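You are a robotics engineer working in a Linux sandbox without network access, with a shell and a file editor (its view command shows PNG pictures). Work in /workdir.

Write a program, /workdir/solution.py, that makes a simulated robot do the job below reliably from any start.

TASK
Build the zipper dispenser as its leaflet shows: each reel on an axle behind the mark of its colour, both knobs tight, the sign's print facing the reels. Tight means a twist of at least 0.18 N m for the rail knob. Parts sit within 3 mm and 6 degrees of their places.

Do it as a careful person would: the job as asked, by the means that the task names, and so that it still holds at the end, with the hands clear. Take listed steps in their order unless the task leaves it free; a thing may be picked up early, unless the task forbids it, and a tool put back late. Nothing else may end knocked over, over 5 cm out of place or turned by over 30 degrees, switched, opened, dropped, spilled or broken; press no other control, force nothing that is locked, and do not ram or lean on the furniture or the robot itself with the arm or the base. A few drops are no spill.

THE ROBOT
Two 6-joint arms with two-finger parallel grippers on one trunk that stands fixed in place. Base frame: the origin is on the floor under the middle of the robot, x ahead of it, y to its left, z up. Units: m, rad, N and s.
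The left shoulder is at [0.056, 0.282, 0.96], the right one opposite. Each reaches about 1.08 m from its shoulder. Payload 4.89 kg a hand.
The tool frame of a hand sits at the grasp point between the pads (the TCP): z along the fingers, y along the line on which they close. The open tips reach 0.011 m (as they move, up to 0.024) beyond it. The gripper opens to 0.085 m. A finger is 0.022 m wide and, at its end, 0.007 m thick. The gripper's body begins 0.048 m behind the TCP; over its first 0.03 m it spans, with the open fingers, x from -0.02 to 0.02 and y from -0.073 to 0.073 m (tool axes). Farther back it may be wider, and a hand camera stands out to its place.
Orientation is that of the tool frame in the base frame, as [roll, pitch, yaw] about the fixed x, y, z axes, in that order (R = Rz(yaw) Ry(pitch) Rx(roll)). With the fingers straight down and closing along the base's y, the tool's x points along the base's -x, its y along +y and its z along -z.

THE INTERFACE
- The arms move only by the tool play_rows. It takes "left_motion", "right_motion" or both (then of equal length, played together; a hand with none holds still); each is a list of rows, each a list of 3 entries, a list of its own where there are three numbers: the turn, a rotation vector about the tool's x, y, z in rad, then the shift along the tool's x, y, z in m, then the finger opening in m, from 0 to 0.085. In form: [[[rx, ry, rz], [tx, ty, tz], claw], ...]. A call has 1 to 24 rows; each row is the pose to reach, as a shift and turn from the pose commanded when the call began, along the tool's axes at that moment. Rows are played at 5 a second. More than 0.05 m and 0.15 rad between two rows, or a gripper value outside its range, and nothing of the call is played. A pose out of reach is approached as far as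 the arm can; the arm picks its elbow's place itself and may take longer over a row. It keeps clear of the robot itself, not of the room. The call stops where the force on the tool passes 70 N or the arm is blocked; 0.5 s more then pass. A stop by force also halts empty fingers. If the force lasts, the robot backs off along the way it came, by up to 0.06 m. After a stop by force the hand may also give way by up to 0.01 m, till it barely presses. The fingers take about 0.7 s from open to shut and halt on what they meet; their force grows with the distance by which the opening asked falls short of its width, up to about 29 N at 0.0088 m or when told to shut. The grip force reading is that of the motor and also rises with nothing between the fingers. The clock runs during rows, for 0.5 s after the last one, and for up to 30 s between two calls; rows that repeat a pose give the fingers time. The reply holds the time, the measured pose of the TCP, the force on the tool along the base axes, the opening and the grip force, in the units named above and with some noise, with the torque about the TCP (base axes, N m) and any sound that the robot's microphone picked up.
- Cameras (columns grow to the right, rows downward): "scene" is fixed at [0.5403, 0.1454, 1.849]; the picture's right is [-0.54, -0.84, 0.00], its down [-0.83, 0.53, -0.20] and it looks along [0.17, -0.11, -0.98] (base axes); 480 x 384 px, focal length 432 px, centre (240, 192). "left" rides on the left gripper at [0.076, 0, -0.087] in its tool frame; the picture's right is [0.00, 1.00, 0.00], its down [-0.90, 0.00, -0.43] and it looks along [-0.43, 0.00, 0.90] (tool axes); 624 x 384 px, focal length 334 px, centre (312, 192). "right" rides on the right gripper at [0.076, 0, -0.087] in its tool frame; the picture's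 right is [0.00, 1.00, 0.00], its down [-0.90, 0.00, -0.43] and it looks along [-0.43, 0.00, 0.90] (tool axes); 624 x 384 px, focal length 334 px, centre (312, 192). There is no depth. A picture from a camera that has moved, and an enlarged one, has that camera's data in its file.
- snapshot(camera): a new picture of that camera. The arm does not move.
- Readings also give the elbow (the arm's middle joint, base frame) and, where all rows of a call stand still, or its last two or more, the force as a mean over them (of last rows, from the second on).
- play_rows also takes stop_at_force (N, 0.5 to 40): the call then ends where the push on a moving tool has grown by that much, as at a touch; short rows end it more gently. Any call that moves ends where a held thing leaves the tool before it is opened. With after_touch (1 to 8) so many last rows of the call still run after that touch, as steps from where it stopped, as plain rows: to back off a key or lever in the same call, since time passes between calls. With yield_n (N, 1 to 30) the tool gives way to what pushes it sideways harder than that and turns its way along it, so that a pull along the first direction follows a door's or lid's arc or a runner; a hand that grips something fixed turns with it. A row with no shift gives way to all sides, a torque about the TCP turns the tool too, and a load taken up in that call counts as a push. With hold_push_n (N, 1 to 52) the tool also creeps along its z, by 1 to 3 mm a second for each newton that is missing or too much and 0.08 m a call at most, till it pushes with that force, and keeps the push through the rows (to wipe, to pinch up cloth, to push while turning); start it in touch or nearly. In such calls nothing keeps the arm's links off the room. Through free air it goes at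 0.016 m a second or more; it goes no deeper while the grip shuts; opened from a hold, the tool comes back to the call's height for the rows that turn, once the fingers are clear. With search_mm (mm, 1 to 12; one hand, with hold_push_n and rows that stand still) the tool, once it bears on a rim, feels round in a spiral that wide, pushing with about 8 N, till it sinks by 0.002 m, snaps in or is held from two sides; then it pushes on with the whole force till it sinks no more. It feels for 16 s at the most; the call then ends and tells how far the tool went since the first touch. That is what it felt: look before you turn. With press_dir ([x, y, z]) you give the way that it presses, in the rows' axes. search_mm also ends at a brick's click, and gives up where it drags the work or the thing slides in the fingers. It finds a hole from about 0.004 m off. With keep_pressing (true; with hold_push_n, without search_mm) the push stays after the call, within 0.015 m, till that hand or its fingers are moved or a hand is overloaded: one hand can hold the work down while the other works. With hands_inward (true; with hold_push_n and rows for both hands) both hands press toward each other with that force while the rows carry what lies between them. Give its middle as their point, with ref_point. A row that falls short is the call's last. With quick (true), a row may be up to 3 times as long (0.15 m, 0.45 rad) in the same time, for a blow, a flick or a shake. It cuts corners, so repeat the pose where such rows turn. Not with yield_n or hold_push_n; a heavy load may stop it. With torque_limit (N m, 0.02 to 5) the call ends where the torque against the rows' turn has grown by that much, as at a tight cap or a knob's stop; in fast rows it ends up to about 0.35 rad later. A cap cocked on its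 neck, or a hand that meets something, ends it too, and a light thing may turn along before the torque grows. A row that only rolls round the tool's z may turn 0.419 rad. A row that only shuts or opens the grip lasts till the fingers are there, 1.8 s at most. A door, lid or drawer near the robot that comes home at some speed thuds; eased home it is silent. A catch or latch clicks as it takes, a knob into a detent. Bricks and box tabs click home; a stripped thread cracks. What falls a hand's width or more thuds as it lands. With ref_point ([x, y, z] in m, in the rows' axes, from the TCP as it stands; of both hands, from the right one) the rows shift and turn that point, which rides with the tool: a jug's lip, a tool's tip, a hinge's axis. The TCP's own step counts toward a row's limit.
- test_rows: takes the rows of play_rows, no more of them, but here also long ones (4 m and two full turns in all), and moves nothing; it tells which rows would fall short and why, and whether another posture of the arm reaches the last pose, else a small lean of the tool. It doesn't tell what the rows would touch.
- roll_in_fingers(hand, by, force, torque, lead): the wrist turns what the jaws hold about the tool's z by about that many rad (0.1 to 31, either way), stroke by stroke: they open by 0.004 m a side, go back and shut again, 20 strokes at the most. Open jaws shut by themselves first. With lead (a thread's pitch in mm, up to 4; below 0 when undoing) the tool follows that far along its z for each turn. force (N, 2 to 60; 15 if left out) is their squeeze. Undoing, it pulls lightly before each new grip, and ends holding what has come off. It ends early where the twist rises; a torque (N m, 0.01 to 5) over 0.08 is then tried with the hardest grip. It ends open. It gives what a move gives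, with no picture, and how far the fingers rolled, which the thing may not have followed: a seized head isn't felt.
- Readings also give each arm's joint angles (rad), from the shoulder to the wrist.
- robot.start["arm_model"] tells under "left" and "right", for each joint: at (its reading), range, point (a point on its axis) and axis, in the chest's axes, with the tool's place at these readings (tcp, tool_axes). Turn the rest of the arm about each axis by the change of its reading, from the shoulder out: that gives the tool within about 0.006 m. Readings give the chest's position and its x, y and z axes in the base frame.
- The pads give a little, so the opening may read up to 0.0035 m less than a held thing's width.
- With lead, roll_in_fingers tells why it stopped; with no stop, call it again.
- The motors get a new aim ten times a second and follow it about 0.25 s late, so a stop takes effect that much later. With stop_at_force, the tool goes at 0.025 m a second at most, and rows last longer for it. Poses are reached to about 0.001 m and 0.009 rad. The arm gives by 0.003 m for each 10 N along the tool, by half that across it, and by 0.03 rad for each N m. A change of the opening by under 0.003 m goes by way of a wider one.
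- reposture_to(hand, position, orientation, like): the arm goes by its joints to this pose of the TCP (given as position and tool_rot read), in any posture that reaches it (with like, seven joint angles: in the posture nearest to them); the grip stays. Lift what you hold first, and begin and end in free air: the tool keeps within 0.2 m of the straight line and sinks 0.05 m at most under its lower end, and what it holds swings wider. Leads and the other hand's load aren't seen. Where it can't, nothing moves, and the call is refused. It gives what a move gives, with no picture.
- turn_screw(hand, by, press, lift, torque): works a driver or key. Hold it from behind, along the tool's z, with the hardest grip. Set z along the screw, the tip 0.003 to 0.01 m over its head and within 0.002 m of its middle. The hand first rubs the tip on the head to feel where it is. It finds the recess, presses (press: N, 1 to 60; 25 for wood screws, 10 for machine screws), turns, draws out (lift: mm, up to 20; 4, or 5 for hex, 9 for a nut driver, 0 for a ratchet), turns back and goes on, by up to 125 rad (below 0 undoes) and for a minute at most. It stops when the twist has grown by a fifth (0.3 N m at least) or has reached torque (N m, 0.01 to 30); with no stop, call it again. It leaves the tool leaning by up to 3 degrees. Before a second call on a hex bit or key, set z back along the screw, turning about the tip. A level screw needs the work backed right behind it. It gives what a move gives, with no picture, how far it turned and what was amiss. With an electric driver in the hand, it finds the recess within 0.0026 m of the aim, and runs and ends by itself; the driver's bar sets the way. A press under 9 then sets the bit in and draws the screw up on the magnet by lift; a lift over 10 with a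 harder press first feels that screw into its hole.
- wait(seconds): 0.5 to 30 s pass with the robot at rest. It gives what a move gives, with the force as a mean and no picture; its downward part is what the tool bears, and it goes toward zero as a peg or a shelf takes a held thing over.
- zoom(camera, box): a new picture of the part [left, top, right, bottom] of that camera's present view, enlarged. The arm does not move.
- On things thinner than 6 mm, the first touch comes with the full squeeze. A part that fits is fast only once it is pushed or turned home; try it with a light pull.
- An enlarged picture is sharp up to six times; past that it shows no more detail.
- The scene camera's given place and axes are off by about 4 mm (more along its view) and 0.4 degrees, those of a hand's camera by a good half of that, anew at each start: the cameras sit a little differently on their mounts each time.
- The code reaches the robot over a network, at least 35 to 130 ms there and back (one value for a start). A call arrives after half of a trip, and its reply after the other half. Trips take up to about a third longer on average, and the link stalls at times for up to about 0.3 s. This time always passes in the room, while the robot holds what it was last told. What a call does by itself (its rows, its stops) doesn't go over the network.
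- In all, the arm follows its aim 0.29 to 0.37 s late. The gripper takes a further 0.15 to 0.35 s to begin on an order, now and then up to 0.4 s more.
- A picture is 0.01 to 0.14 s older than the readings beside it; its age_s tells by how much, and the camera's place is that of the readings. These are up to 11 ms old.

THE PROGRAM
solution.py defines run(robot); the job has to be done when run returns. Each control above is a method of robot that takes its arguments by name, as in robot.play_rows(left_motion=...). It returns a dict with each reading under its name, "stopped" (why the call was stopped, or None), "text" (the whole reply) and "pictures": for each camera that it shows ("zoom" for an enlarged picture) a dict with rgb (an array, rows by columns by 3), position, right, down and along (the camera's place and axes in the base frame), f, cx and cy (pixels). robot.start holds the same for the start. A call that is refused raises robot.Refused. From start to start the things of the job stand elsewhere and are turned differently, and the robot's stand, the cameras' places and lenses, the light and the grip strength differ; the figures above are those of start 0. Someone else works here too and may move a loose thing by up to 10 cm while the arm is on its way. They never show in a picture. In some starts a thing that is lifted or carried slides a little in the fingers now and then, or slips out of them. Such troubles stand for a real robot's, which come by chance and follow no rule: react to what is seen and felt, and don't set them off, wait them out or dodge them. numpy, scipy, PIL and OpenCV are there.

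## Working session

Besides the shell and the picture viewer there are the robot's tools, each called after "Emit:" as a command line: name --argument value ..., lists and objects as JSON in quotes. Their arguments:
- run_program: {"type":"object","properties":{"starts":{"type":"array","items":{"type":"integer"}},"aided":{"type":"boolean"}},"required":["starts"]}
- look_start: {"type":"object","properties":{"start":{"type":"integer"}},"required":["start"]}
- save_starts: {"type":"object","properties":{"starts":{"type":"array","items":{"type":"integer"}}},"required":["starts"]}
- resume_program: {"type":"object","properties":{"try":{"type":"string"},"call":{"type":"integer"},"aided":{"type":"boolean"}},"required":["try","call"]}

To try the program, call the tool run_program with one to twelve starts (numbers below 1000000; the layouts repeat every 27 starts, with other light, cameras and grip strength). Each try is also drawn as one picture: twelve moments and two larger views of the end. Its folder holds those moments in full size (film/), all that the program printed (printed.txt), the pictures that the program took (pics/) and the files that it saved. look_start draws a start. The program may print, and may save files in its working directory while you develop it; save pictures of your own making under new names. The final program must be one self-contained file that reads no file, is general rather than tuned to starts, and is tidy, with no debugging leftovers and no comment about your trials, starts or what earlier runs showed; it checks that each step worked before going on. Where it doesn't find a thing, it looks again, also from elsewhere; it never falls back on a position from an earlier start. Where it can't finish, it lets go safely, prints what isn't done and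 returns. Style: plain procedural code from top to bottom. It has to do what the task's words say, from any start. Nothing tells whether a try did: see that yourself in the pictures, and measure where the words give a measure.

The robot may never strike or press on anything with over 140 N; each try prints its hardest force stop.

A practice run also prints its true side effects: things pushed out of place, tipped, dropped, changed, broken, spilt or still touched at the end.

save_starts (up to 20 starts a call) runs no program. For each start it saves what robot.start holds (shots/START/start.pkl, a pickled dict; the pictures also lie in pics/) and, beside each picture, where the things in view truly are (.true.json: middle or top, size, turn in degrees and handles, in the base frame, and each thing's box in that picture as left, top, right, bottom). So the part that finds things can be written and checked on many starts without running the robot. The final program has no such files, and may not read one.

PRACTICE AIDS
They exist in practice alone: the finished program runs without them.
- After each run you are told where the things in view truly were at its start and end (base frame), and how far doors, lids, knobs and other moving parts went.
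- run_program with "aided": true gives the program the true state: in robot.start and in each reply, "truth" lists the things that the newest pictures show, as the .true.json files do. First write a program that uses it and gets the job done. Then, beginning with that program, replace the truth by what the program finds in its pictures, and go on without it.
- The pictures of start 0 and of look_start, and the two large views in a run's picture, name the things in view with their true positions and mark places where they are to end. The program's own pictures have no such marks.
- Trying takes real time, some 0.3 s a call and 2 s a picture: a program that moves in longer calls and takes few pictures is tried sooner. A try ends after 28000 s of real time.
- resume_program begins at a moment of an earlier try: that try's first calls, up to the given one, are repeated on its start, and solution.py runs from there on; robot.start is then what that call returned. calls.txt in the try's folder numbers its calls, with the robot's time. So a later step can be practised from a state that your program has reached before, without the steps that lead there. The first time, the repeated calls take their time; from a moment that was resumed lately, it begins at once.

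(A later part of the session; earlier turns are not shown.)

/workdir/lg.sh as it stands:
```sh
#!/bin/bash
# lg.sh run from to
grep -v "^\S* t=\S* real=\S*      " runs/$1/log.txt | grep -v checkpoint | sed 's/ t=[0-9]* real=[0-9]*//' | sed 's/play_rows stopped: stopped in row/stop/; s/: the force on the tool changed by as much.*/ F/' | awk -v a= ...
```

Emit:
run_program --starts '[20,53,52]' --aided true

```text
start 20: the program ran to its end; ended at 2260 s after 1364 calls; force stops 0; side effects: rack sign is still touched; picture: runs/032_start20/film.png
truly, at the start (base frame, m): slotted upright middle [0.932, 0.239, 0.781], turned -38.0 degrees; slotted upright middle [0.812, 0.322, 0.792], turned -45.0 degrees; slotted upright middle [0.938, 0.435, 0.781], turned -176.0 degrees; slotted upright middle [0.89, 0.104, 0.752], turned 148.0 degrees; slotted upright middle [0.844, 0.172, 0.79], turned 35.0 degrees; reel axle middle [0.279, 0.644, 0.767], turned -135.0 degrees; black zipper tape reel middle [0.422, 0.631, 0.791], turned -135.0 degrees; reel axle middle [0.343, 0.58, 0.767], turned -135.0 degrees; pink zipper tape reel middle [0.42, 0.799, 0.791], turned -135.0 degrees; reel axle middle [0.664, 0.251, 0.767], turned -135.0 degrees; teal zipper tape reel middle [0.337, 0.716, 0.791], turned -135.0 degrees; reel axle middle [0.728, 0.188, 0.767], turned -135.0 degrees; yellow zipper tape reel middle [0.505, 0.714, 0.791], turned -135.0 degrees; guide rail middle [0.516, 0.358, 0.752], turned -55.0 degrees; header sign middle [0.877, 0.387, 0.828], turned -45.0 degrees; rail knob middle [0.39, 0.535, 0.759], turned -45.0 degrees
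truly, at the end (base frame, m): slotted upright middle [0.629, 0.522, 0.796], turned -45.0 degrees; slotted upright middle [0.59, 0.561, 0.796], turned -45.0 degrees; slotted upright middle [0.669, 0.482, 0.796], turned -45.0 degrees; slotted upright middle [0.709, 0.443, 0.796], turned -45.0 degrees; slotted upright middle [0.55, 0.601, 0.796], turned -45.0 degrees; reel axle middle [0.689, 0.463, 0.821], turned 45.0 degrees; black zipper tape reel middle [0.571, 0.581, 0.82], turned -135.0 degrees; reel axle middle [0.649, 0.501, 0.821], turned -135.0 degrees; pink zipper tape reel middle [0.61, 0.542, 0.82], turned -135.0 degrees; teal zipper tape reel middle [0.648, 0.502, 0.82], turned -135.0 degrees; yellow zipper tape reel middle [0.689, 0.462, 0.82], turned -135.0 degrees; guide rail middle [0.576, 0.467, 0.778], turned 135.0 degrees; header sign middle [0.672, 0.56, 0.858], turned -45.0 degrees; rail knob middle [0.666, 0.377, 0.795], turned -75.0 degrees; rail knob middle [0.485, 0.558, 0.795], turned -30.0 degrees; green parts board middle [0.6, 0.492, 0.754], turned -45.0 degrees
Looking the bench over again: the left arm stopped on its way: out of reach
 ~~~~~~~~~~~^^
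  File "solution.py", line 2679, in g
    log('=====',name,a);checkpoint(name[4:] if a else name);return f(*a)
                                                                   ~^^^^
  File "solution.py", line 2084, in clear_hands
    put_aside(hand)
    ~~~~~~~~~^^^^^^
  File "solution.py", line 2068, in put_aside
    homes = [home] + [frame(EZ, home[:3, 0], home[:3, 3])] * (kind == "sign" and home[2, 2] > 0.95)
                     ~~~~~~~~~~~~~~~~~~~~~~~~~~~~~~~~~~~~~~^~~~~~~~~~~~~~~~~~~~~~~~~~~~~~~~~~~~~~~~
TypeError: can't multiply sequence by non-int of type 'numpy.bool'

start 53: the program ran to its end; ended at 813 s after 547 calls; force stops 0; side effects: none; picture: runs/032_start53/film.png
truly, at the start (base frame, m): slotted upright middle [0.664, -0.296, 0.79], turned 33.0 degrees; slotted upright middle [0.94, -0.282, 0.781], turned -151.0 degrees; slotted upright middle [0.86, -0.268, 0.786], turned -180.0 degrees; slotted upright middle [0.634, 0.122, 0.79], turned -81.0 degrees; slotted upright middle [0.806, -0.321, 0.79], turned 90.0 degrees; reel axle middle [0.653, 0.408, 0.767], turned 180.0 degrees; black zipper tape reel middle [0.744, 0.298, 0.791], turned 180.0 degrees; reel axle middle [0.653, 0.318, 0.767], turned 180.0 degrees; pink zipper tape reel middle [0.863, 0.418, 0.791], turned 180.0 degrees; reel axle middle [0.647, -0.142, 0.767], turned 180.0 degrees; teal zipper tape reel middle [0.745, 0.418, 0.791], turned 180.0 degrees; reel axle middle [0.647, -0.232, 0.767], turned 180.0 degrees; yellow zipper tape reel middle [0.862, 0.298, 0.791], turned 180.0 degrees; guide rail middle [0.593, -0.161, 0.747], turned -89.0 degrees; header sign middle [0.897, -0.197, 0.828], turned -90.0 degrees; rail knob middle [0.654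, 0.253, 0.759], turned -90.0 degrees
truly, at the end (base frame, m): slotted upright middle [0.814, 0.129, 0.796], turned 90.0 degrees; slotted upright middle [0.814, -0.039, 0.796], turned -90.0 degrees; slotted upright middle [0.814, 0.017, 0.796], turned -90.0 degrees; slotted upright middle [0.814, 0.185, 0.796], turned -90.0 degrees; slotted upright middle [0.814, 0.073, 0.796], turned 90.0 degrees; reel axle middle [0.653, 0.408, 0.767], turned 180.0 degrees; black zipper tape reel middle [0.744, 0.298, 0.791], turned 180.0 degrees; reel axle middle [0.653, 0.318, 0.767], turned 180.0 degrees; pink zipper tape reel middle [0.863, 0.418, 0.791], turned 180.0 degrees; reel axle middle [0.647, -0.142, 0.767], turned 180.0 degrees; teal zipper tape reel middle [0.745, 0.418, 0.791], turned 180.0 degrees; reel axle middle [0.647, -0.232, 0.767], turned 180.0 degrees; yellow zipper tape reel middle [0.862, 0.298, 0.791], turned 180.0 degrees; guide rail middle [0.737, 0.073, 0.778], turned -90.0 degrees; header sign middle [0.897, -0.197, 0.828], turned -90.0 degrees; rail knob middle [0.654, 0.253, 0.759], turned -90.0 degrees
Trying again: the rail didn't come up
The dispenser is built.

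start 52: the program ran to its end; ended at 1462 s after 1061 calls; force stops 0; side effects: none; picture: runs/032_start52/film.png
truly, at the start (base frame, m): slotted upright middle [0.872, -0.145, 0.774], turned 90.0 degrees; slotted upright middle [0.977, -0.084, 0.752], turned -157.0 degrees; slotted upright middle [0.645, -0.375, 0.79], turned -172.0 degrees; slotted upright middle [0.972, -0.247, 0.781], turned -158.0 degrees; slotted upright middle [0.81, -0.461, 0.765], turned 12.0 degrees; reel axle middle [0.653, 0.358, 0.767], turned 180.0 degrees; black zipper tape reel middle [0.744, 0.248, 0.791], turned 180.0 degrees; reel axle middle [0.653, 0.268, 0.767], turned 180.0 degrees; pink zipper tape reel middle [0.862, 0.368, 0.791], turned 180.0 degrees; reel axle middle [0.646, -0.192, 0.767], turned 0.0 degrees; teal zipper tape reel middle [0.744, 0.368, 0.791], turned 180.0 degrees; reel axle middle [0.646, -0.282, 0.767], turned 0.0 degrees; yellow zipper tape reel middle [0.862, 0.248, 0.791], turned 180.0 degrees; guide rail middle [0.657, 0.023, 0.756], turned -90.0 degrees; header sign middle [0.896, -0.247, 0.828], turned -90.0 degrees; rail knob middle [0.654, 0.203, 0.759], turned -90.0 degrees
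truly, at the end (base frame, m): slotted upright middle [0.814, -0.089, 0.796], turned 89.0 degrees; slotted upright middle [0.814, -0.033, 0.796], turned -90.0 degrees; slotted upright middle [0.814, 0.135, 0.796], turned -90.0 degrees; slotted upright middle [0.814, 0.079, 0.796], turned -90.0 degrees; slotted upright middle [0.814, 0.023, 0.796], turned -90.0 degrees; reel axle middle [0.653, 0.358, 0.767], turned 180.0 degrees; black zipper tape reel middle [0.744, 0.248, 0.791], turned 180.0 degrees; reel axle middle [0.653, 0.268, 0.767], turned 180.0 degrees; pink zipper tape reel middle [0.863, 0.368, 0.791], turned 180.0 degrees; reel axle middle [0.646, -0.192, 0.767], turned 0.0 degrees; teal zipper tape reel middle [0.745, 0.368, 0.791], turned 180.0 degrees; reel axle middle [0.646, -0.282, 0.767], turned 0.0 degrees; yellow zipper tape reel middle [0.862, 0.248, 0.791], turned 180.0 degrees; guide rail middle [0.657, 0.023, 0.756], turned -90.0 degrees; header sign middle [0.87, 0.023, 0.831], turned -90.0 degrees; rail knob middle [0.654, 0.203, 0.759], turned -90.0 degrees
Looking the bench over again: the right arm stopped on its way: stopped in row 7 (right hand): the held thing left the tool; the commanded pose is now the measured one
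Looking the bench over again: the right arm stopped on its way: stopped in row 3 (right hand): the held thing left the tool; the commanded pose is now the measured one
The dispenser is built.
```

```bash
cd /workdir && for s in 20 53 52; do echo == $s; grep -a "TROUBLE\|END\|=====\|calibrate\|survey\|NOT SEATED\|feet\|tip " runs/032_start$s/log.txt | cut -c1-200; done
```

```text
== 20
[42 t=71 real=63] calibrate left 6 base [803.9 -76.6 761. ] tilt 0.0 yaw 0.1 sup 0.99 [0.1 0.1 5.8] [ 0.  -0.1  0.1]
[42 t=71 real=64] calibrate right 6 base [803.  -77.2 759.6] tilt 0.0 yaw 0.1 sup 0.99 [-0.1 -1.2  5.8] [ 0. -0. -0.]
[42 t=71 real=64] ===== clear_hands ()
[259 t=260 real=537] survey 68 cpu 223
[259 t=260 real=537] ===== fit_upright ((11, 112, 0),)
[292 t=348 real=598] ===== fit_upright ((11, 56, 0),)
[330 t=420 real=655] ===== fit_upright ((11, 0, 0),)
[367 t=488 real=704] ===== fit_upright ((11, -56, 0),)
[406 t=561 real=776] ===== fit_upright ((11, -112, 0),)
[468 t=679 real=902] ===== fit_rail ((-65, 0, 0),)
[476 t=691 real=923] feet? rail [ 618.8 -112.3  755. ] tilt 1.7 yaw 170.0 sup 0.77
[508 t=757 real=1001] ===== fit_knob ((-65, 128, 0),)
[556 t=992 real=1325] ===== fit_knob ((-65, -128, 0),)
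[574 t=1021 real=1350] TROUBLE the left arm stopped on its way: out of reach
[574 t=1021 real=1350] ===== clear_hands ()
[576 t=1024 real=1351] ===== clear_hands ()
[800 t=1222 real=1651] survey 68 cpu 156
[800 t=1222 real=1651] ===== fit_knob ((-65, -128, 0),)
[840 t=1476 real=1977] ===== fit_reel ((-42, 84, 0),)
[990 t=1671 real=2264] ===== fit_reel ((-42, 28, 0),)
[1089 t=1810 real=2465] ===== fit_reel ((-42, -28, 0),)
[1172 t=1947 real=2652] ===== fit_reel ((-42, -84, 0),)
[1266 t=2104 real=2874] ===== fit_sign ((67, 0, 0),)
[1364 t=2260 real=3133] TROUBLE the sign doesn't go in
[1364 t=2260 real=3133] ===== clear_hands ()
    log('=====',name,a);checkpoint(name[4:] if a else name);return f(*a)
    log('=====',name,a);checkpoint(name[4:] if a else name);return f(*a)
[1364 t=2260 real=3133] END 12
== 53
[43 t=71 real=63] calibrate left 6 base [802.7  73.7 760.8] tilt 0.0 yaw -0.0 sup 0.99 [ 1.3  0.5 -2.9] [-0.1  0.   0. ]
[43 t=71 real=64] calibrate right 6 base [803.4  73.1 759.7] tilt 0.1 yaw -0.1 sup 0.98 [0.9 1.5 1.7] [-0.1  0.1 -0.1]
[43 t=71 real=64] ===== clear_hands ()
[247 t=262 real=508] survey 65 cpu 217
[247 t=262 real=508] ===== fit_upright ((11, 112, 0),)
[281 t=348 real=580] ===== fit_upright ((11, 56, 0),)
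[316 t=411 real=639] ===== fit_upright ((11, 0, 0),)
[350 t=469 real=686] ===== fit_upright ((11, -56, 0),)
[387 t=535 real=759] ===== fit_upright ((11, -112, 0),)
[423 t=602 real=830] ===== fit_rail ((-65, 0, 0),)
[444 t=647 real=868] TROUBLE the rail didn't come up
[444 t=647 real=868] ===== clear_hands ()
[452 t=660 real=885] ===== fit_rail ((-65, 0, 0),)
[458 t=672 real=900] feet? rail [ 592.  -160.3  748.3] tilt 0.1 yaw -179.9 sup 0.80
[490 t=733 real=972] ===== clear_hands ()
[547 t=813 real=1031] ===== clear_hands ()
[547 t=813 real=1031] END 6
== 52
[42 t=72 real=62] calibrate left 6 base [802.2  23.1 760.5] tilt 0.0 yaw -0.0 sup 0.86 [-0.1  0.8  3.6] [-0.1  0.   0.1]
[42 t=72 real=62] calibrate right 6 base [803.2  23.1 759.6] tilt 0.0 yaw 0.1 sup 0.95 [ 0.2 -1.  -2.7] [0.1 0.3 0.1]
[42 t=72 real=62] ===== clear_hands ()
[265 t=304 real=512] survey 70 cpu 208
[265 t=304 real=512] ===== fit_upright ((11, 112, 0),)
[308 t=410 real=594] ===== fit_upright ((11, 56, 0),)
[345 t=481 real=649] ===== fit_upright ((11, 0, 0),)
[365 t=517 real=671] TROUBLE the right arm stopped on its way: stopped in row 7 (right hand): the held thing left the tool; the commanded pose is now the measured one
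[365 t=517 real=671] ===== clear_hands ()
[365 t=517 real=671] TROUBLE the upright isn't in the fingers
[369 t=526 real=675] ===== clear_hands ()
[589 t=714 real=1006] survey 71 cpu 198
[589 t=714 real=1006] ===== fit_upright ((11, 0, 0),)
[625 t=812 real=1091] ===== fit_upright ((11, -56, 0),)
[646 t=881 real=1160] TROUBLE the right arm stopped on its way: stopped in row 3 (right hand): the held thing left the tool; the commanded pose is now the measured one
[646 t=881 real=1160] ===== clear_hands ()
[646 t=881 real=1160] TROUBLE the upright isn't in the fingers
[650 t=889 real=1164] ===== clear_hands ()
[870 t=1079 real=1476] survey 71 cpu 163
[870 t=1079 real=1476] ===== fit_upright ((11, -56, 0),)
[904 t=1172 real=1553] ===== fit_upright ((11, -112, 0),)
[979 t=1330 real=1677] ===== fit_sign ((67, 0, 0),)
[1020 t=1402 real=1732] ===== clear_hands ()
[1061 t=1462 real=1779] ===== clear_hands ()
[1061 t=1462 real=1779] END 6
```

View /workdir/runs/032_start20/film.png

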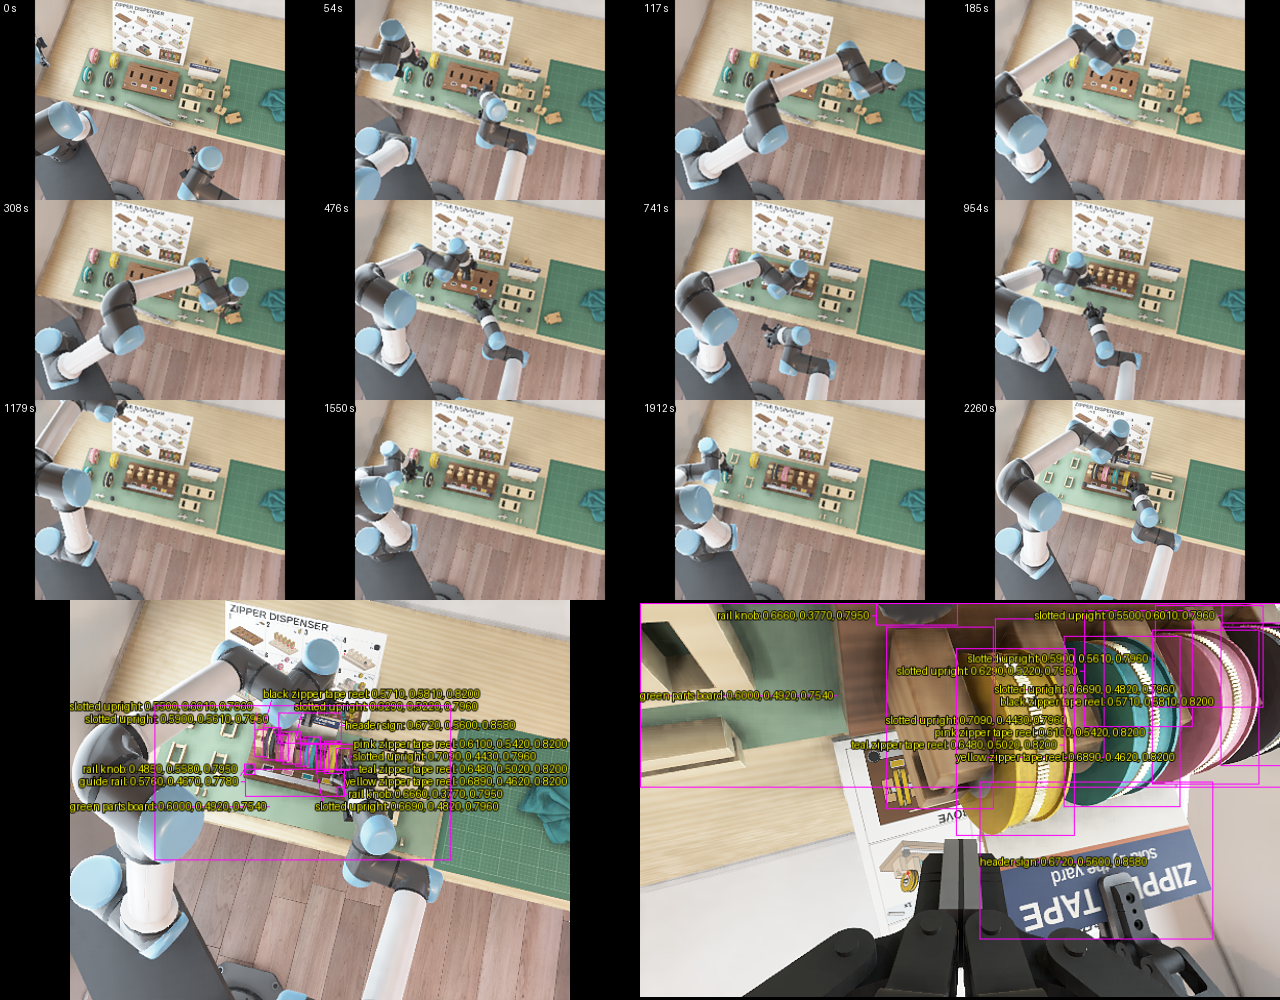

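```bash
cd /workdir; ./lg.sh 032_start20 1266 1364 220; grep -n "kind == \"sign\"" src/*.py
```

```text
[1266]  refit follow base sup 0.82 moved [-0.6 -0.2 -0. ] [-0.  -0.  -0.1]
[1266]  refit is_seated reel sup 0.87 moved [-1.2  0.6 -0.5] [ 0.3 -0.1 -0. ] l 0.87 [ 0.1  0.1 -0.5] r 0.87 [1.2 0.4 1.2]
[1266] ===== fit_sign ((67, 0, 0),)
[1279] inspect False sign [1041.5 -153.4  914.5] tilt 29.9 yaw -179.9 sup 0.51 cpu 6.4
[1285] inspect True sign [ 897.  -348.8  828.2] tilt 5.9 yaw 0.0 sup 0.73 cpu 1.1
[1285]   print sign [ 897.  -348.8  828.2] tilt 5.9 yaw 0.0 sup 0.73
[1285]   plan_move cost 0.23 cpu 0
[1285] plan left cost 0.23 w 5  z pick [-10.3  -0.  -99.5] z place [  -0.1   -0.  -100. ] tcp in part [  0.   0. 142.] to [870.3 -78.1 757.4] skew 0
[1290]  refit take_hold sign sup 0.67 moved [-0.2 -0.3  0.1] [ 0.  -0.1 -0.2]
[1293]  picked, width 4.6 force [-0.5  0.2  0.3]
[1295]  fingers check_grip sign SLIPPED n 32 sup 0.76 w 4.6 moved [-0.2 -0.1  3.2] [-0.1 -3.9 -0.1] off square 4.0 cpu 0
[1302]  fingers check_grip sign  n 240 sup 0.69 w 4.6 moved [ 0.  -0.1  0.7] [ 0.1 -0.1 -0.1] off square 0.2 cpu 0
[1308]  fingers check_grip sign  n 32 sup 0.62 w 4.6 moved [-0.  -0.1  0.2] [-0.  -0.1 -0. ] off square 0.2 cpu 0
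[1317]  refit follow base sup 0.80 moved [-1.  -0.3 -0. ] [ 0.  -0.   0.1]
[1317]  fingers take_aim sign SLIPPED n 34 sup 0.77 w 4.6 moved [-0.5  0.1  4.9] [ 0.1 -5.7 -0. ] off square 5.8 l 0.78 [ 0.4 -0.2 -0.2] r 0.82 [1.4 0.4 0.4] r 0.79 [1.  0.3 0.8] cpu 1
[1320]  fingers check_grip sign  n 32 sup 0.76 w 4.6 moved [-0.  -0.1  0.2] [-0.  -0.1 -0. ] off square 5.9 cpu 0
[1329]  refit follow base sup 0.79 moved [-1.1 -0.4 -0. ] [ 0.  -0.   0.1]
[1329]  fingers take_aim sign  n 34 sup 0.77 w 4.6 moved [-0.  -0.1  0.3] [-0.1 -0.1 -0.1] off square 5.9 l 0.79 [ 0.5  0.2 -0.1] r 0.81 [1.1 0.4 0.8] r 0.83 [1.2 0.4 0.5] cpu 1
[1332]   push left 0.2 [-0.6  0.6 -1.5] [-60. -30. -40.]
[1335]     stop 5 (left hand) F
[1335]   push left 6.3 [-0.4 -1.3  1.2] [-100.  -90.  -20.]
[1343]  refit follow base sup 0.80 moved [-0.9 -0.4 -0. ] [ 0.  -0.   0.1]
[1343]  fingers take_aim sign  n 34 sup 0.77 w 4.6 moved [-0.   0.   0.2] [ 0.  -0.1  0. ] off square 6.0 l 0.81 [0.3 0.1 0. ] r 0.83 [1.2 0.4 0.5] r 0.82 [1.1 0.4 0.6] cpu 1
[1346]   push left 0.5 [-0.5 -0.5 -0.8] [-70.  40.  20.]
[1349]     stop 5 (left hand) F
[1349]   push left 6.4 [-0.3 -0.4  0.7] [-150.  -50.  -30.]
[1357]  refit follow base sup 0.79 moved [-0.8 -0.3 -0. ] [ 0.  -0.   0.1]
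[1357]  fingers take_aim sign  n 32 sup 0.76 w 4.6 moved [-0.  -0.   0.2] [-0.  -0.1 -0. ] off square 6.1 l 0.86 [ 0.2 -0.1 -0. ] r 0.78 [0.9 0.3 0.9] r 0.80 [1.  0.3 0.8] cpu 1
[1360]   push left 0.6 [ 0.8  0.  -0.9] [-60.  50. -20.]
[1363]     stop 5 (left hand) F
[1363]   push left 6.1 [0.2 0.1 0.3] [  0.  20. -60.]
[1364] TROUBLE the sign doesn't go in
[1364] ===== clear_hands ()
[1364] Traceback (most recent call last):
[1364] END 12
src/p2_vision.py:495:    return ~is_green(colours) | (kind == "sign")
src/p5_grasp.py:408:    homes = [home] + [frame(EZ, home[:3, 0], home[:3, 3])] * (kind == "sign" and home[2, 2] > 0.95)
```

```bash
cd /workdir; cat src/p6_task.py
```

```text
# --------------------------------------------------------------- the steps

def region(T, x, y, z):
    """Points over a box (mm) in the frame T."""
    return place(T, skin([box(x, y, z)], 0.015))


def insert(hand, anchor, seat, way, sights, force, short=2 * MM, beyond=3 * MM, rub=True):
    """Lines the held part up with its seat on an anchor and pushes it along its way, till no more than short is left.

    Gives the seat's pose as the hand's own readings have it.
    """
    part, aim = STATE["held"][hand], anchor["pose"] @ seat
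    for _ in range(4):
        if not is_near(hand, shift(way) @ aim) and carry(hand, aim, way):
            slide(hand, shift(2 * way) @ aim, 0.004)
            raise Trouble(f"something is in the {part['kind']}'s way")
        aim = take_aim(hand, anchor, seat, sights)
        if is_near(hand, shift(way) @ aim):
            settle(hand, tool_for(hand, shift(way) @ aim))
            slide(hand, shift(way) @ aim, 0.01)
            left = push(hand, aim, way, force, beyond=beyond)
            if left > short and rub:
                wiggle(hand, way)
                left = push(hand, aim, way, force, beyond=beyond)
            if left < short:
                return aim
            slide(hand, shift(way) @ aim, 0.004)
    raise Trouble(f"the {part['kind']} doesn't go in", part)


def leave_seated(hand, seat):
    """Lets go of a part and makes sure that it sits at its seat on the base; gives that part."""
    part = STATE["held"][hand]
    let_go(hand)
    part.update(seat=seat, pose=STATE["base"]["pose"] @ seat)
    views = [picture(either, middle_of(part), 0.22) for either in HANDS if not is_parked(either)]
    if not is_seated(part, against_base(views)):
        raise Trouble(f"the {part['kind']} doesn't sit in its place", part)
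    return part


def join_base(part):
    """Counts a part that is fast on the base as a piece of it; gives that part."""
    model, own = STATE["base"]["model"], MODELS[part["kind"]]
    model["solids"] = model["solids"] + moved(part["seat"], own["solids"])
    if part["kind"] == "upright":
        model["edges"] = np.vstack([model["edges"], offset(own["edges"], part["seat"][:3, 3] / MM)])
    forget(part)
    return part


def fit_upright(mortise):
    base, goals, way = STATE["base"], same_poses("upright", on_base(mortise)), 0.022 * EZ
    hand, seat = fetch(candidates("upright", goals, way), base, goals, way)
    aim = insert(hand, base, seat, way, [region(goals[0], (-18, 18), (-7, 7), (4, 50))], 5, 8 * MM, 0)
    push(hand, aim, way, 15, beyond=6 * MM)
    return join_base(leave_seated(hand, seat))


def on_its_feet(rail):
    """The rail; one on its side is first stood on the edge of its feet, leaning so little that it drops onto them."""
    if abs(rail["pose"][2, 2]) > 0.5:
        return rail
    foot, way = frame(EZ, np.cross(rail["pose"][:3, 1], EZ), middle_of(rail) - 8 * MM * EZ), 0.008 * EZ
    hand = take_up(rail)
    choices = [(T, 6 * lean + 10 * abs(x)) for lean in (0.4, 0.5, 0.6) for side in (1, -1)
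               for x in np.arange(-0.04, 0.041, 0.02)
               for T in same_poses("rail", foot @ shift((x, 0, 0.011)) @ turn(side * lean * EY))]
    goals, costs = map(np.array, zip(*choices))
    costs += tool_costs(hand, tool_for(hand, goals), 0, way, obstacles([rail]), most_lean=1.3)
    if np.isinf(costs.min()) or carry(hand, goals[costs.argmin()], way):
        raise Trouble("there is no room to stand the rail up")
    push(hand, goals[costs.argmin()], way, 2.5, 1 * MM, 0.015)
    set_claw(hand, rail["width"] + 4 * MM)
    del STATE["held"][hand]
    go_straight(hand, STATE["aim"][hand] @ shift(-APPROACH * EZ), 0.004)
    if not inspect(rail) or rail["pose"][2, 2] < 0.9:
        raise Trouble("the rail doesn't stand yet", rail)
    return rail


def fit_rail(middle):
    base, goals, way = STATE["base"], same_poses("rail", on_base(middle)), (STUD_HEIGHT + 6) * MM * EZ
    hand, seat = fetch(map(on_its_feet, candidates("rail", goals, way)), base, goals, way)
    insert(hand, base, seat, way, [region(on_base(stud), (-9, 9), (-13, 13), (15, 46)) for stud in STUDS], 5)
    return join_base(leave_seated(hand, seat))


def start_knob(goals):
    """Sets a knob on a stud and feels that it has dropped over its end; gives that knob and its hand."""
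    base, way = STATE["base"], (STUD_HEIGHT - RAIL_HEIGHT + 7) * MM * EZ
    hand, seat = fetch(candidates("knob", goals, way), base, goals, way, most_lean=0.05)
    knob, sights = STATE["held"][hand], [region(goals[0], (-13, 13), (-13, 13), (3, 22))] * 2
    for _ in range(3):
        aim = insert(hand, base, seat, way, sights, 4, 12 * MM, rub=False)
        touching = tool(hand)
        felt = play(hand, [STATE["aim"][hand]] * 3, hold_push_n=8, search_mm=4)
        STATE["aim"][hand] = tool(hand)
        if felt and "held from two sides" in felt and (knob["pose"] - aim)[2, 3] < 8.5 * MM:
            if (touching - tool(hand))[2, 3] < 2 * MM:
                go_straight(hand, touching, 0.004, stop_at_force=15)
            return knob, hand
        slide(hand, shift(way) @ knob["pose"], 0.004)
    raise Trouble("the knob doesn't find its stud", knob)


def fit_knob(stud):
    seat = shift((np.array(stud) + RAIL_HEIGHT * EZ) * MM)
    goals = same_poses("knob", STATE["base"]["pose"] @ seat)
    begun = [(knob, None) for knob in loose_parts("knob")
             if distance(knob["pose"], goals[0]) < 0.008 and inspect(knob) and knob["pose"][2, 2] > 0.9]
    knob, hand = begun[0] if begun else start_knob(goals)
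    # The wrist turns about its own axis, so the knob has to lie on that.
    if hand and (np.hypot(*(tool(hand) - knob["pose"])[:2, 3]) > 2 * MM or tool(hand)[2, 2] > -0.998):
        let_go(hand)
        hand = None
    if not hand:
        knob["pose"] = shift(knob["pose"][:3, 3])
        picking = pick_costs(knob, obstacles([knob]), most_lean=0.05)
        plan = best_plan("knob", picking, picking)
        hand = plan["hand"]
        take_hold(knob, plan)
    for _ in range(6):
        stopped = call("roll_in_fingers", hand=hand, by=25, force=20, torque=KNOB_TORQUE, lead=1.0)["stopped"]
        STATE["aim"][hand] = tool(hand)
        if stopped and "torque asked for" in stopped:
            return join_base(leave_seated(hand, seat))
        if stopped and "nothing" in stopped:
            break
    let_go(hand)
    raise Trouble("the knob doesn't get tight", knob)


def tape_hue(reel):
    rings = ((42.5, 8), (42.5, -8), (33, 13.5), (33, -13.5))
    points = place(reel["pose"], np.vstack([circle(*ring, 1, 48)[:, :3] for ring in rings]))
    return hue(colour_at(reel["views"], points[points[:, 2] >= np.percentile(points[:, 2], 80)], solids_of(reel)))


def reel_for(mark):
    """The loose reel that goes behind a mark, when each free mark gets the reel most like it."""
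    marks = [free for free in MARKS if (fit_reel, free) not in STATE["placed"]]
    reels = loose_parts("reel")
    reels += itertools.islice(confirmed_doubts("reel"), max(len(marks) - len(reels), 0))
    if len(reels) < len(marks):
        raise Trouble("a reel is not to be seen")
    unlike = np.array([[np.sum((tape - STATE["hues"][free]) ** 2) for free in marks] for tape in map(tape_hue, reels)])
    order = min(itertools.permutations(range(len(reels)), len(marks)),
                key=lambda order: unlike[order, range(len(marks))].sum())
    return reels[order[marks.index(mark)]]


def axle_in(reel):
    """How far along its bore a reel's views show an axle; None if they show none."""
    slack, others, T = (7e-4, 7e-4, 0.003, 0.025, 0.025, 0.01), all_solids(), reel["pose"]
    fits = [fit({"kind": "axle", "pose": T @ shift(z * EZ)}, reel["views"], 2 * MM, others, slack, T)
            for z in np.arange(-0.016, 0.017, 0.004)]
    best = max(fits, key=lambda axle: axle["support"])
    return spot(inv(T), middle_of(best))[2] if best["support"] > 0.45 else None


def thread_axle(reel):
    """Pushes an axle through a reel's bore."""
    goals, length = same_poses("axle", reel["pose"]), 0.043
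    ways = length * goals[:, :3, 2]
    hand, seat = fetch(candidates("axle", goals, ways), reel, goals, ways)
    axle, goal = STATE["held"][hand], reel["pose"] @ seat
    sights = [region(goal, (-8, 8), (-8, 8), (14, 40))]
    insert(hand, reel, seat, length * goal[:3, 2], sights, 2.5, 13 * MM, -1 * MM, rub=False)
    let_go(hand)
    forget(axle)


def centre_axle(reel):
    """Pinches the axle's ends, so that it stands out alike on both sides of the reel; False if no axle is felt."""
    offset, middle, axis = axle_in(reel) or 0, middle_of(reel), reel["pose"][:3, 2]
    ways = [spot(turn(a * axis), -EZ) for a in np.radians(np.arange(-45, 46, 15))]
    for opening in (WIDEST, min(AXLE_LENGTH + ROOM + abs(offset), WIDEST)):
        pinches = [frame(z, np.cross(side * axis, z), middle + offset / 2 * axis + (2 * MM - tip_reach(opening)) * z)
                   for z in ways for side in (1, -1)]
        hand = come_before(np.array(pinches), opening, reel)
        if hand:
            break
    else:
        stand_up(reel)
        raise Trouble("the reel had to be moved to reach its axle", reel)
    over = STATE["aim"][hand]
    pinch = over @ shift(APPROACH * EZ)
    stopped = (go_straight(hand, pinch, 0.005, stop_at_force=3)
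               or go_straight(hand, shift(-offset / 2 * axis) @ pinch, 0.003, stop_at_force=5))
    width = opening if stopped else set_claw(hand, AXLE_LENGTH - 8 * MM)
    set_claw(hand, opening)
    go_straight(hand, over)
    if width > AXLE_LENGTH + 2.5 * MM:
        raise Trouble("the fingers met something at the axle's ends", reel)
    return width > AXLE_LENGTH - 4 * MM


def give_axle(reel, mark):
    """Sees to it that a reel has an axle in its middle."""
    if mark in STATE["threaded"] and centre_axle(reel):
        return
    STATE["threaded"].add(mark)
    thread_axle(reel)
    if not inspect(reel):
        raise Trouble("the reel didn't stay where it was")
    if not centre_axle(reel):
        raise Trouble("the axle isn't felt in the reel")


def stand_up(reel):
    """Stands a reel in the cradle that it has left or else on a free spot; a lying one leaves its axle behind.

    Fingers that come nearly along the bore may have to lay it down first where there is room.
    """
    offset, lay = axle_in(reel), reel["pose"]
    hand = take_up(reel, 20 * np.maximum(np.abs(grasps_for("reel")[0][:, 2, 2]) - 0.65, 0))
    if offset is not None and abs(lay[2, 2]) > 0.5:
        adopt({"kind": "axle", "pose": lay @ shift(offset * EZ), "support": 0})
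    reel["home"] = lay if reel["cradle"] is None else reel["cradle"]
    put_aside(hand, 1 if distance(reel["home"], lay) > 0.01 else -3)
    if not inspect(reel) or abs(reel["pose"][2, 2]) > 0.1:
        raise Trouble("the reel doesn't stand yet", reel)


def fit_reel(mark):
    base, reel, way = STATE["base"], reel_for(mark), 0.028 * EZ
    reel["seat"] = shift(np.array([MORTISES[0][0], mark[1], AXLE_HEIGHT]) * MM) @ turn(np.pi / 2 * EX)
    goal = base["pose"] @ reel["seat"]
    if not inspect(reel):
        raise Trouble("the reel isn't where it was")
    if np.all(np.less(offness(reel, goal), (SEATED["reel"] * MM, 0.08))):
        return reel
    reel["cradle"] = STATE["cradles"].get(mark)
    if lies_on_base(reel) or abs(reel["pose"][2, 2]) > 0.1:
        stand_up(reel)
    STATE["cradles"].setdefault(mark, reel["pose"])
    give_axle(reel, mark)
    for stray in filter(inspect, filter(lies_on_base, loose_parts("axle"))):
        put_aside(take_up(stray), -10)
    hand, seat = fetch([reel], base, same_poses("reel", goal), way)
    insert(hand, base, seat, way, [region(goal, (-8, 8), (18, 36), (-25, 25))], 3, rub=False)
    return leave_seated(hand, seat)


def print_forward(sign):
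    """The sign, its pose turned so that the printed side, with its blue band on top, is toward -x."""
    band = np.array([(-3, y, z) for y in range(-72, 73, 12) for z in (110, 125, 144)]) * MM
    middle, views = shift(0.075 * EZ), sign["views"]
    poses = np.array([sign["pose"] @ middle @ turn(np.pi * axis) @ inv(middle) for axis in (0 * EZ, EX, EY, EZ)])
    for more in (0, 1, 1):
        views = close_views(sign, more, views)
        hues = np.array([hue(colour_at([view for view in views if (inv(T) @ view["pose"])[0, 3] < -0.08],
                                       place(T, band))) for T in poses])
        blueness = hues[:, 2] - hues[:, 0] + 0.02 * poses[:, 2, 2]
        if blueness.max() > 0.1:
            break
    sign["pose"] = poses[blueness.argmax()]
    return sign


def fit_sign(slot):
    """The sign enters with one corner, slides to that end of the slot, and is then set level."""
    base, goals, way = STATE["base"], on_base(slot, -SLOT_DEPTH)[None], (SLOT_DEPTH + 6) * MM * EZ
    hand, seat = fetch(map(print_forward, candidates("sign", goals, way)), base, goals, way, most_lean=1.45)
    sign, side = STATE["held"][hand], 1 if hand == "right" else -1
    tipped = nudged(np.eye(4), np.array([0, 0, 0, -0.09 * side, 0, 0]), np.array([0, 0.08 * side, 0.008]))
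    entry = shift((0, -0.005 * side, 0.006)) @ tipped
    corner = region(goals[0], (-3, 3), (68 * side, 84 * side), (SLOT_DEPTH + 2, SLOT_DEPTH + 25))
    for _ in range(3):
        aim = insert(hand, base, seat @ entry, SLOT_DEPTH * MM * EZ, [corner] * 2, 2.5, 3 * MM, 0)
        slide(hand, shift(0.01 * side * base["pose"][:3, 1]) @ aim, 1 * MM, stop_at_force=1.5)
        go_straight(hand, tool_for(hand, sign["pose"] @ inv(tipped)), 2 * MM, stop_at_force=5)
        aim = aim @ inv(entry)
        if angle(sign["pose"], aim) < 0.03 and push(hand, aim, way, 5, beyond=3 * MM) < 6 * MM:
            # Fingers that are only just open keep the sign from toppling against the slot's wall.
            set_claw(hand, sign["width"] + 4 * MM)
            return leave_seated(hand, seat)
        slide(hand, shift(way) @ sign["pose"], 0.004)
    raise Trouble("the sign doesn't go in", sign)


# ----------------------------------------------------------------- the job

STEPS = {(step, at): f"{name} {number}" if len(places) > 1 else name
         for step, name, places in ((fit_upright, "upright", MORTISES), (fit_rail, "rail", [RAIL_MIDDLE]),
                                    (fit_knob, "knob", STUDS), (fit_reel, "reel", MARKS),
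                                    (fit_sign, "sign", [SIGN_SLOT]))
         for number, at in enumerate(places, 1)}
MOST_TRIES = 5


def begin(robot):
    pictures = robot.start["pictures"]
    STATE.update(robot=robot, readings=dict(robot.start), held={}, parts=[], placed={}, refuted=[], cradles={},
                 threaded=set(), chance=np.random.default_rng(0), claw={hand: WIDEST for hand in HANDS},
                 mount={camera: np.eye(4) for camera in pictures}, stand=np.eye(4))
    STATE["tried grasps"], STATE["left start"] = [], reading("left", "position")
    STATE["aim"] = {hand: tool(hand) for hand in HANDS}
    STATE["lens"] = {camera: make_view(shot, camera, (), WIDEST if camera in HANDS else None)
                     for camera, shot in pictures.items()}


def take_step(step, at):
    """After a mishap with a part, a step is tried again at once if that part is found where it was left."""
    for _ in range(2):
        try:
            return step(at)
        except Trouble as trouble:
            clear_hands()
            if not (trouble.part and inspect(trouble.part)):
                raise
            print(f"Trying again: {trouble}")
    return step(at)


def build():
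    """Takes the steps that are left, in the leaflet's order, and looks the result over."""
    if "hues" not in STATE:
        find_base()
    clear_hands()
    survey()
    for step, at in STEPS:
        if (step, at) not in STATE["placed"]:
            STATE["placed"][step, at] = take_step(step, at)
            STATE["tried grasps"].clear()
    clear_hands()
    views = [view for hand in HANDS for view in sweep(hand, (-ROW_PITCH, ROW_PITCH))]
    follow_base(views)
    check_placed(views)


def run(robot):
    begin(robot)
    tries = collections.Counter()
    while len(STATE["placed"]) < len(STEPS) and max(tries.values(), default=0) < MOST_TRIES:
        try:
            build()
        except (Trouble, robot.Refused) as trouble:
            print(f"Looking the bench over again: {trouble}")
        tries[len(STATE["placed"])] += 1
    try:
        clear_hands()
    except (Trouble, robot.Refused) as trouble:
        print(f"The hands aren't clear: {trouble}")
    left = [name for step, name in STEPS.items() if step not in STATE["placed"]]
    print("Not done: " + ", ".join(left) if left else "The dispenser is built.")
```

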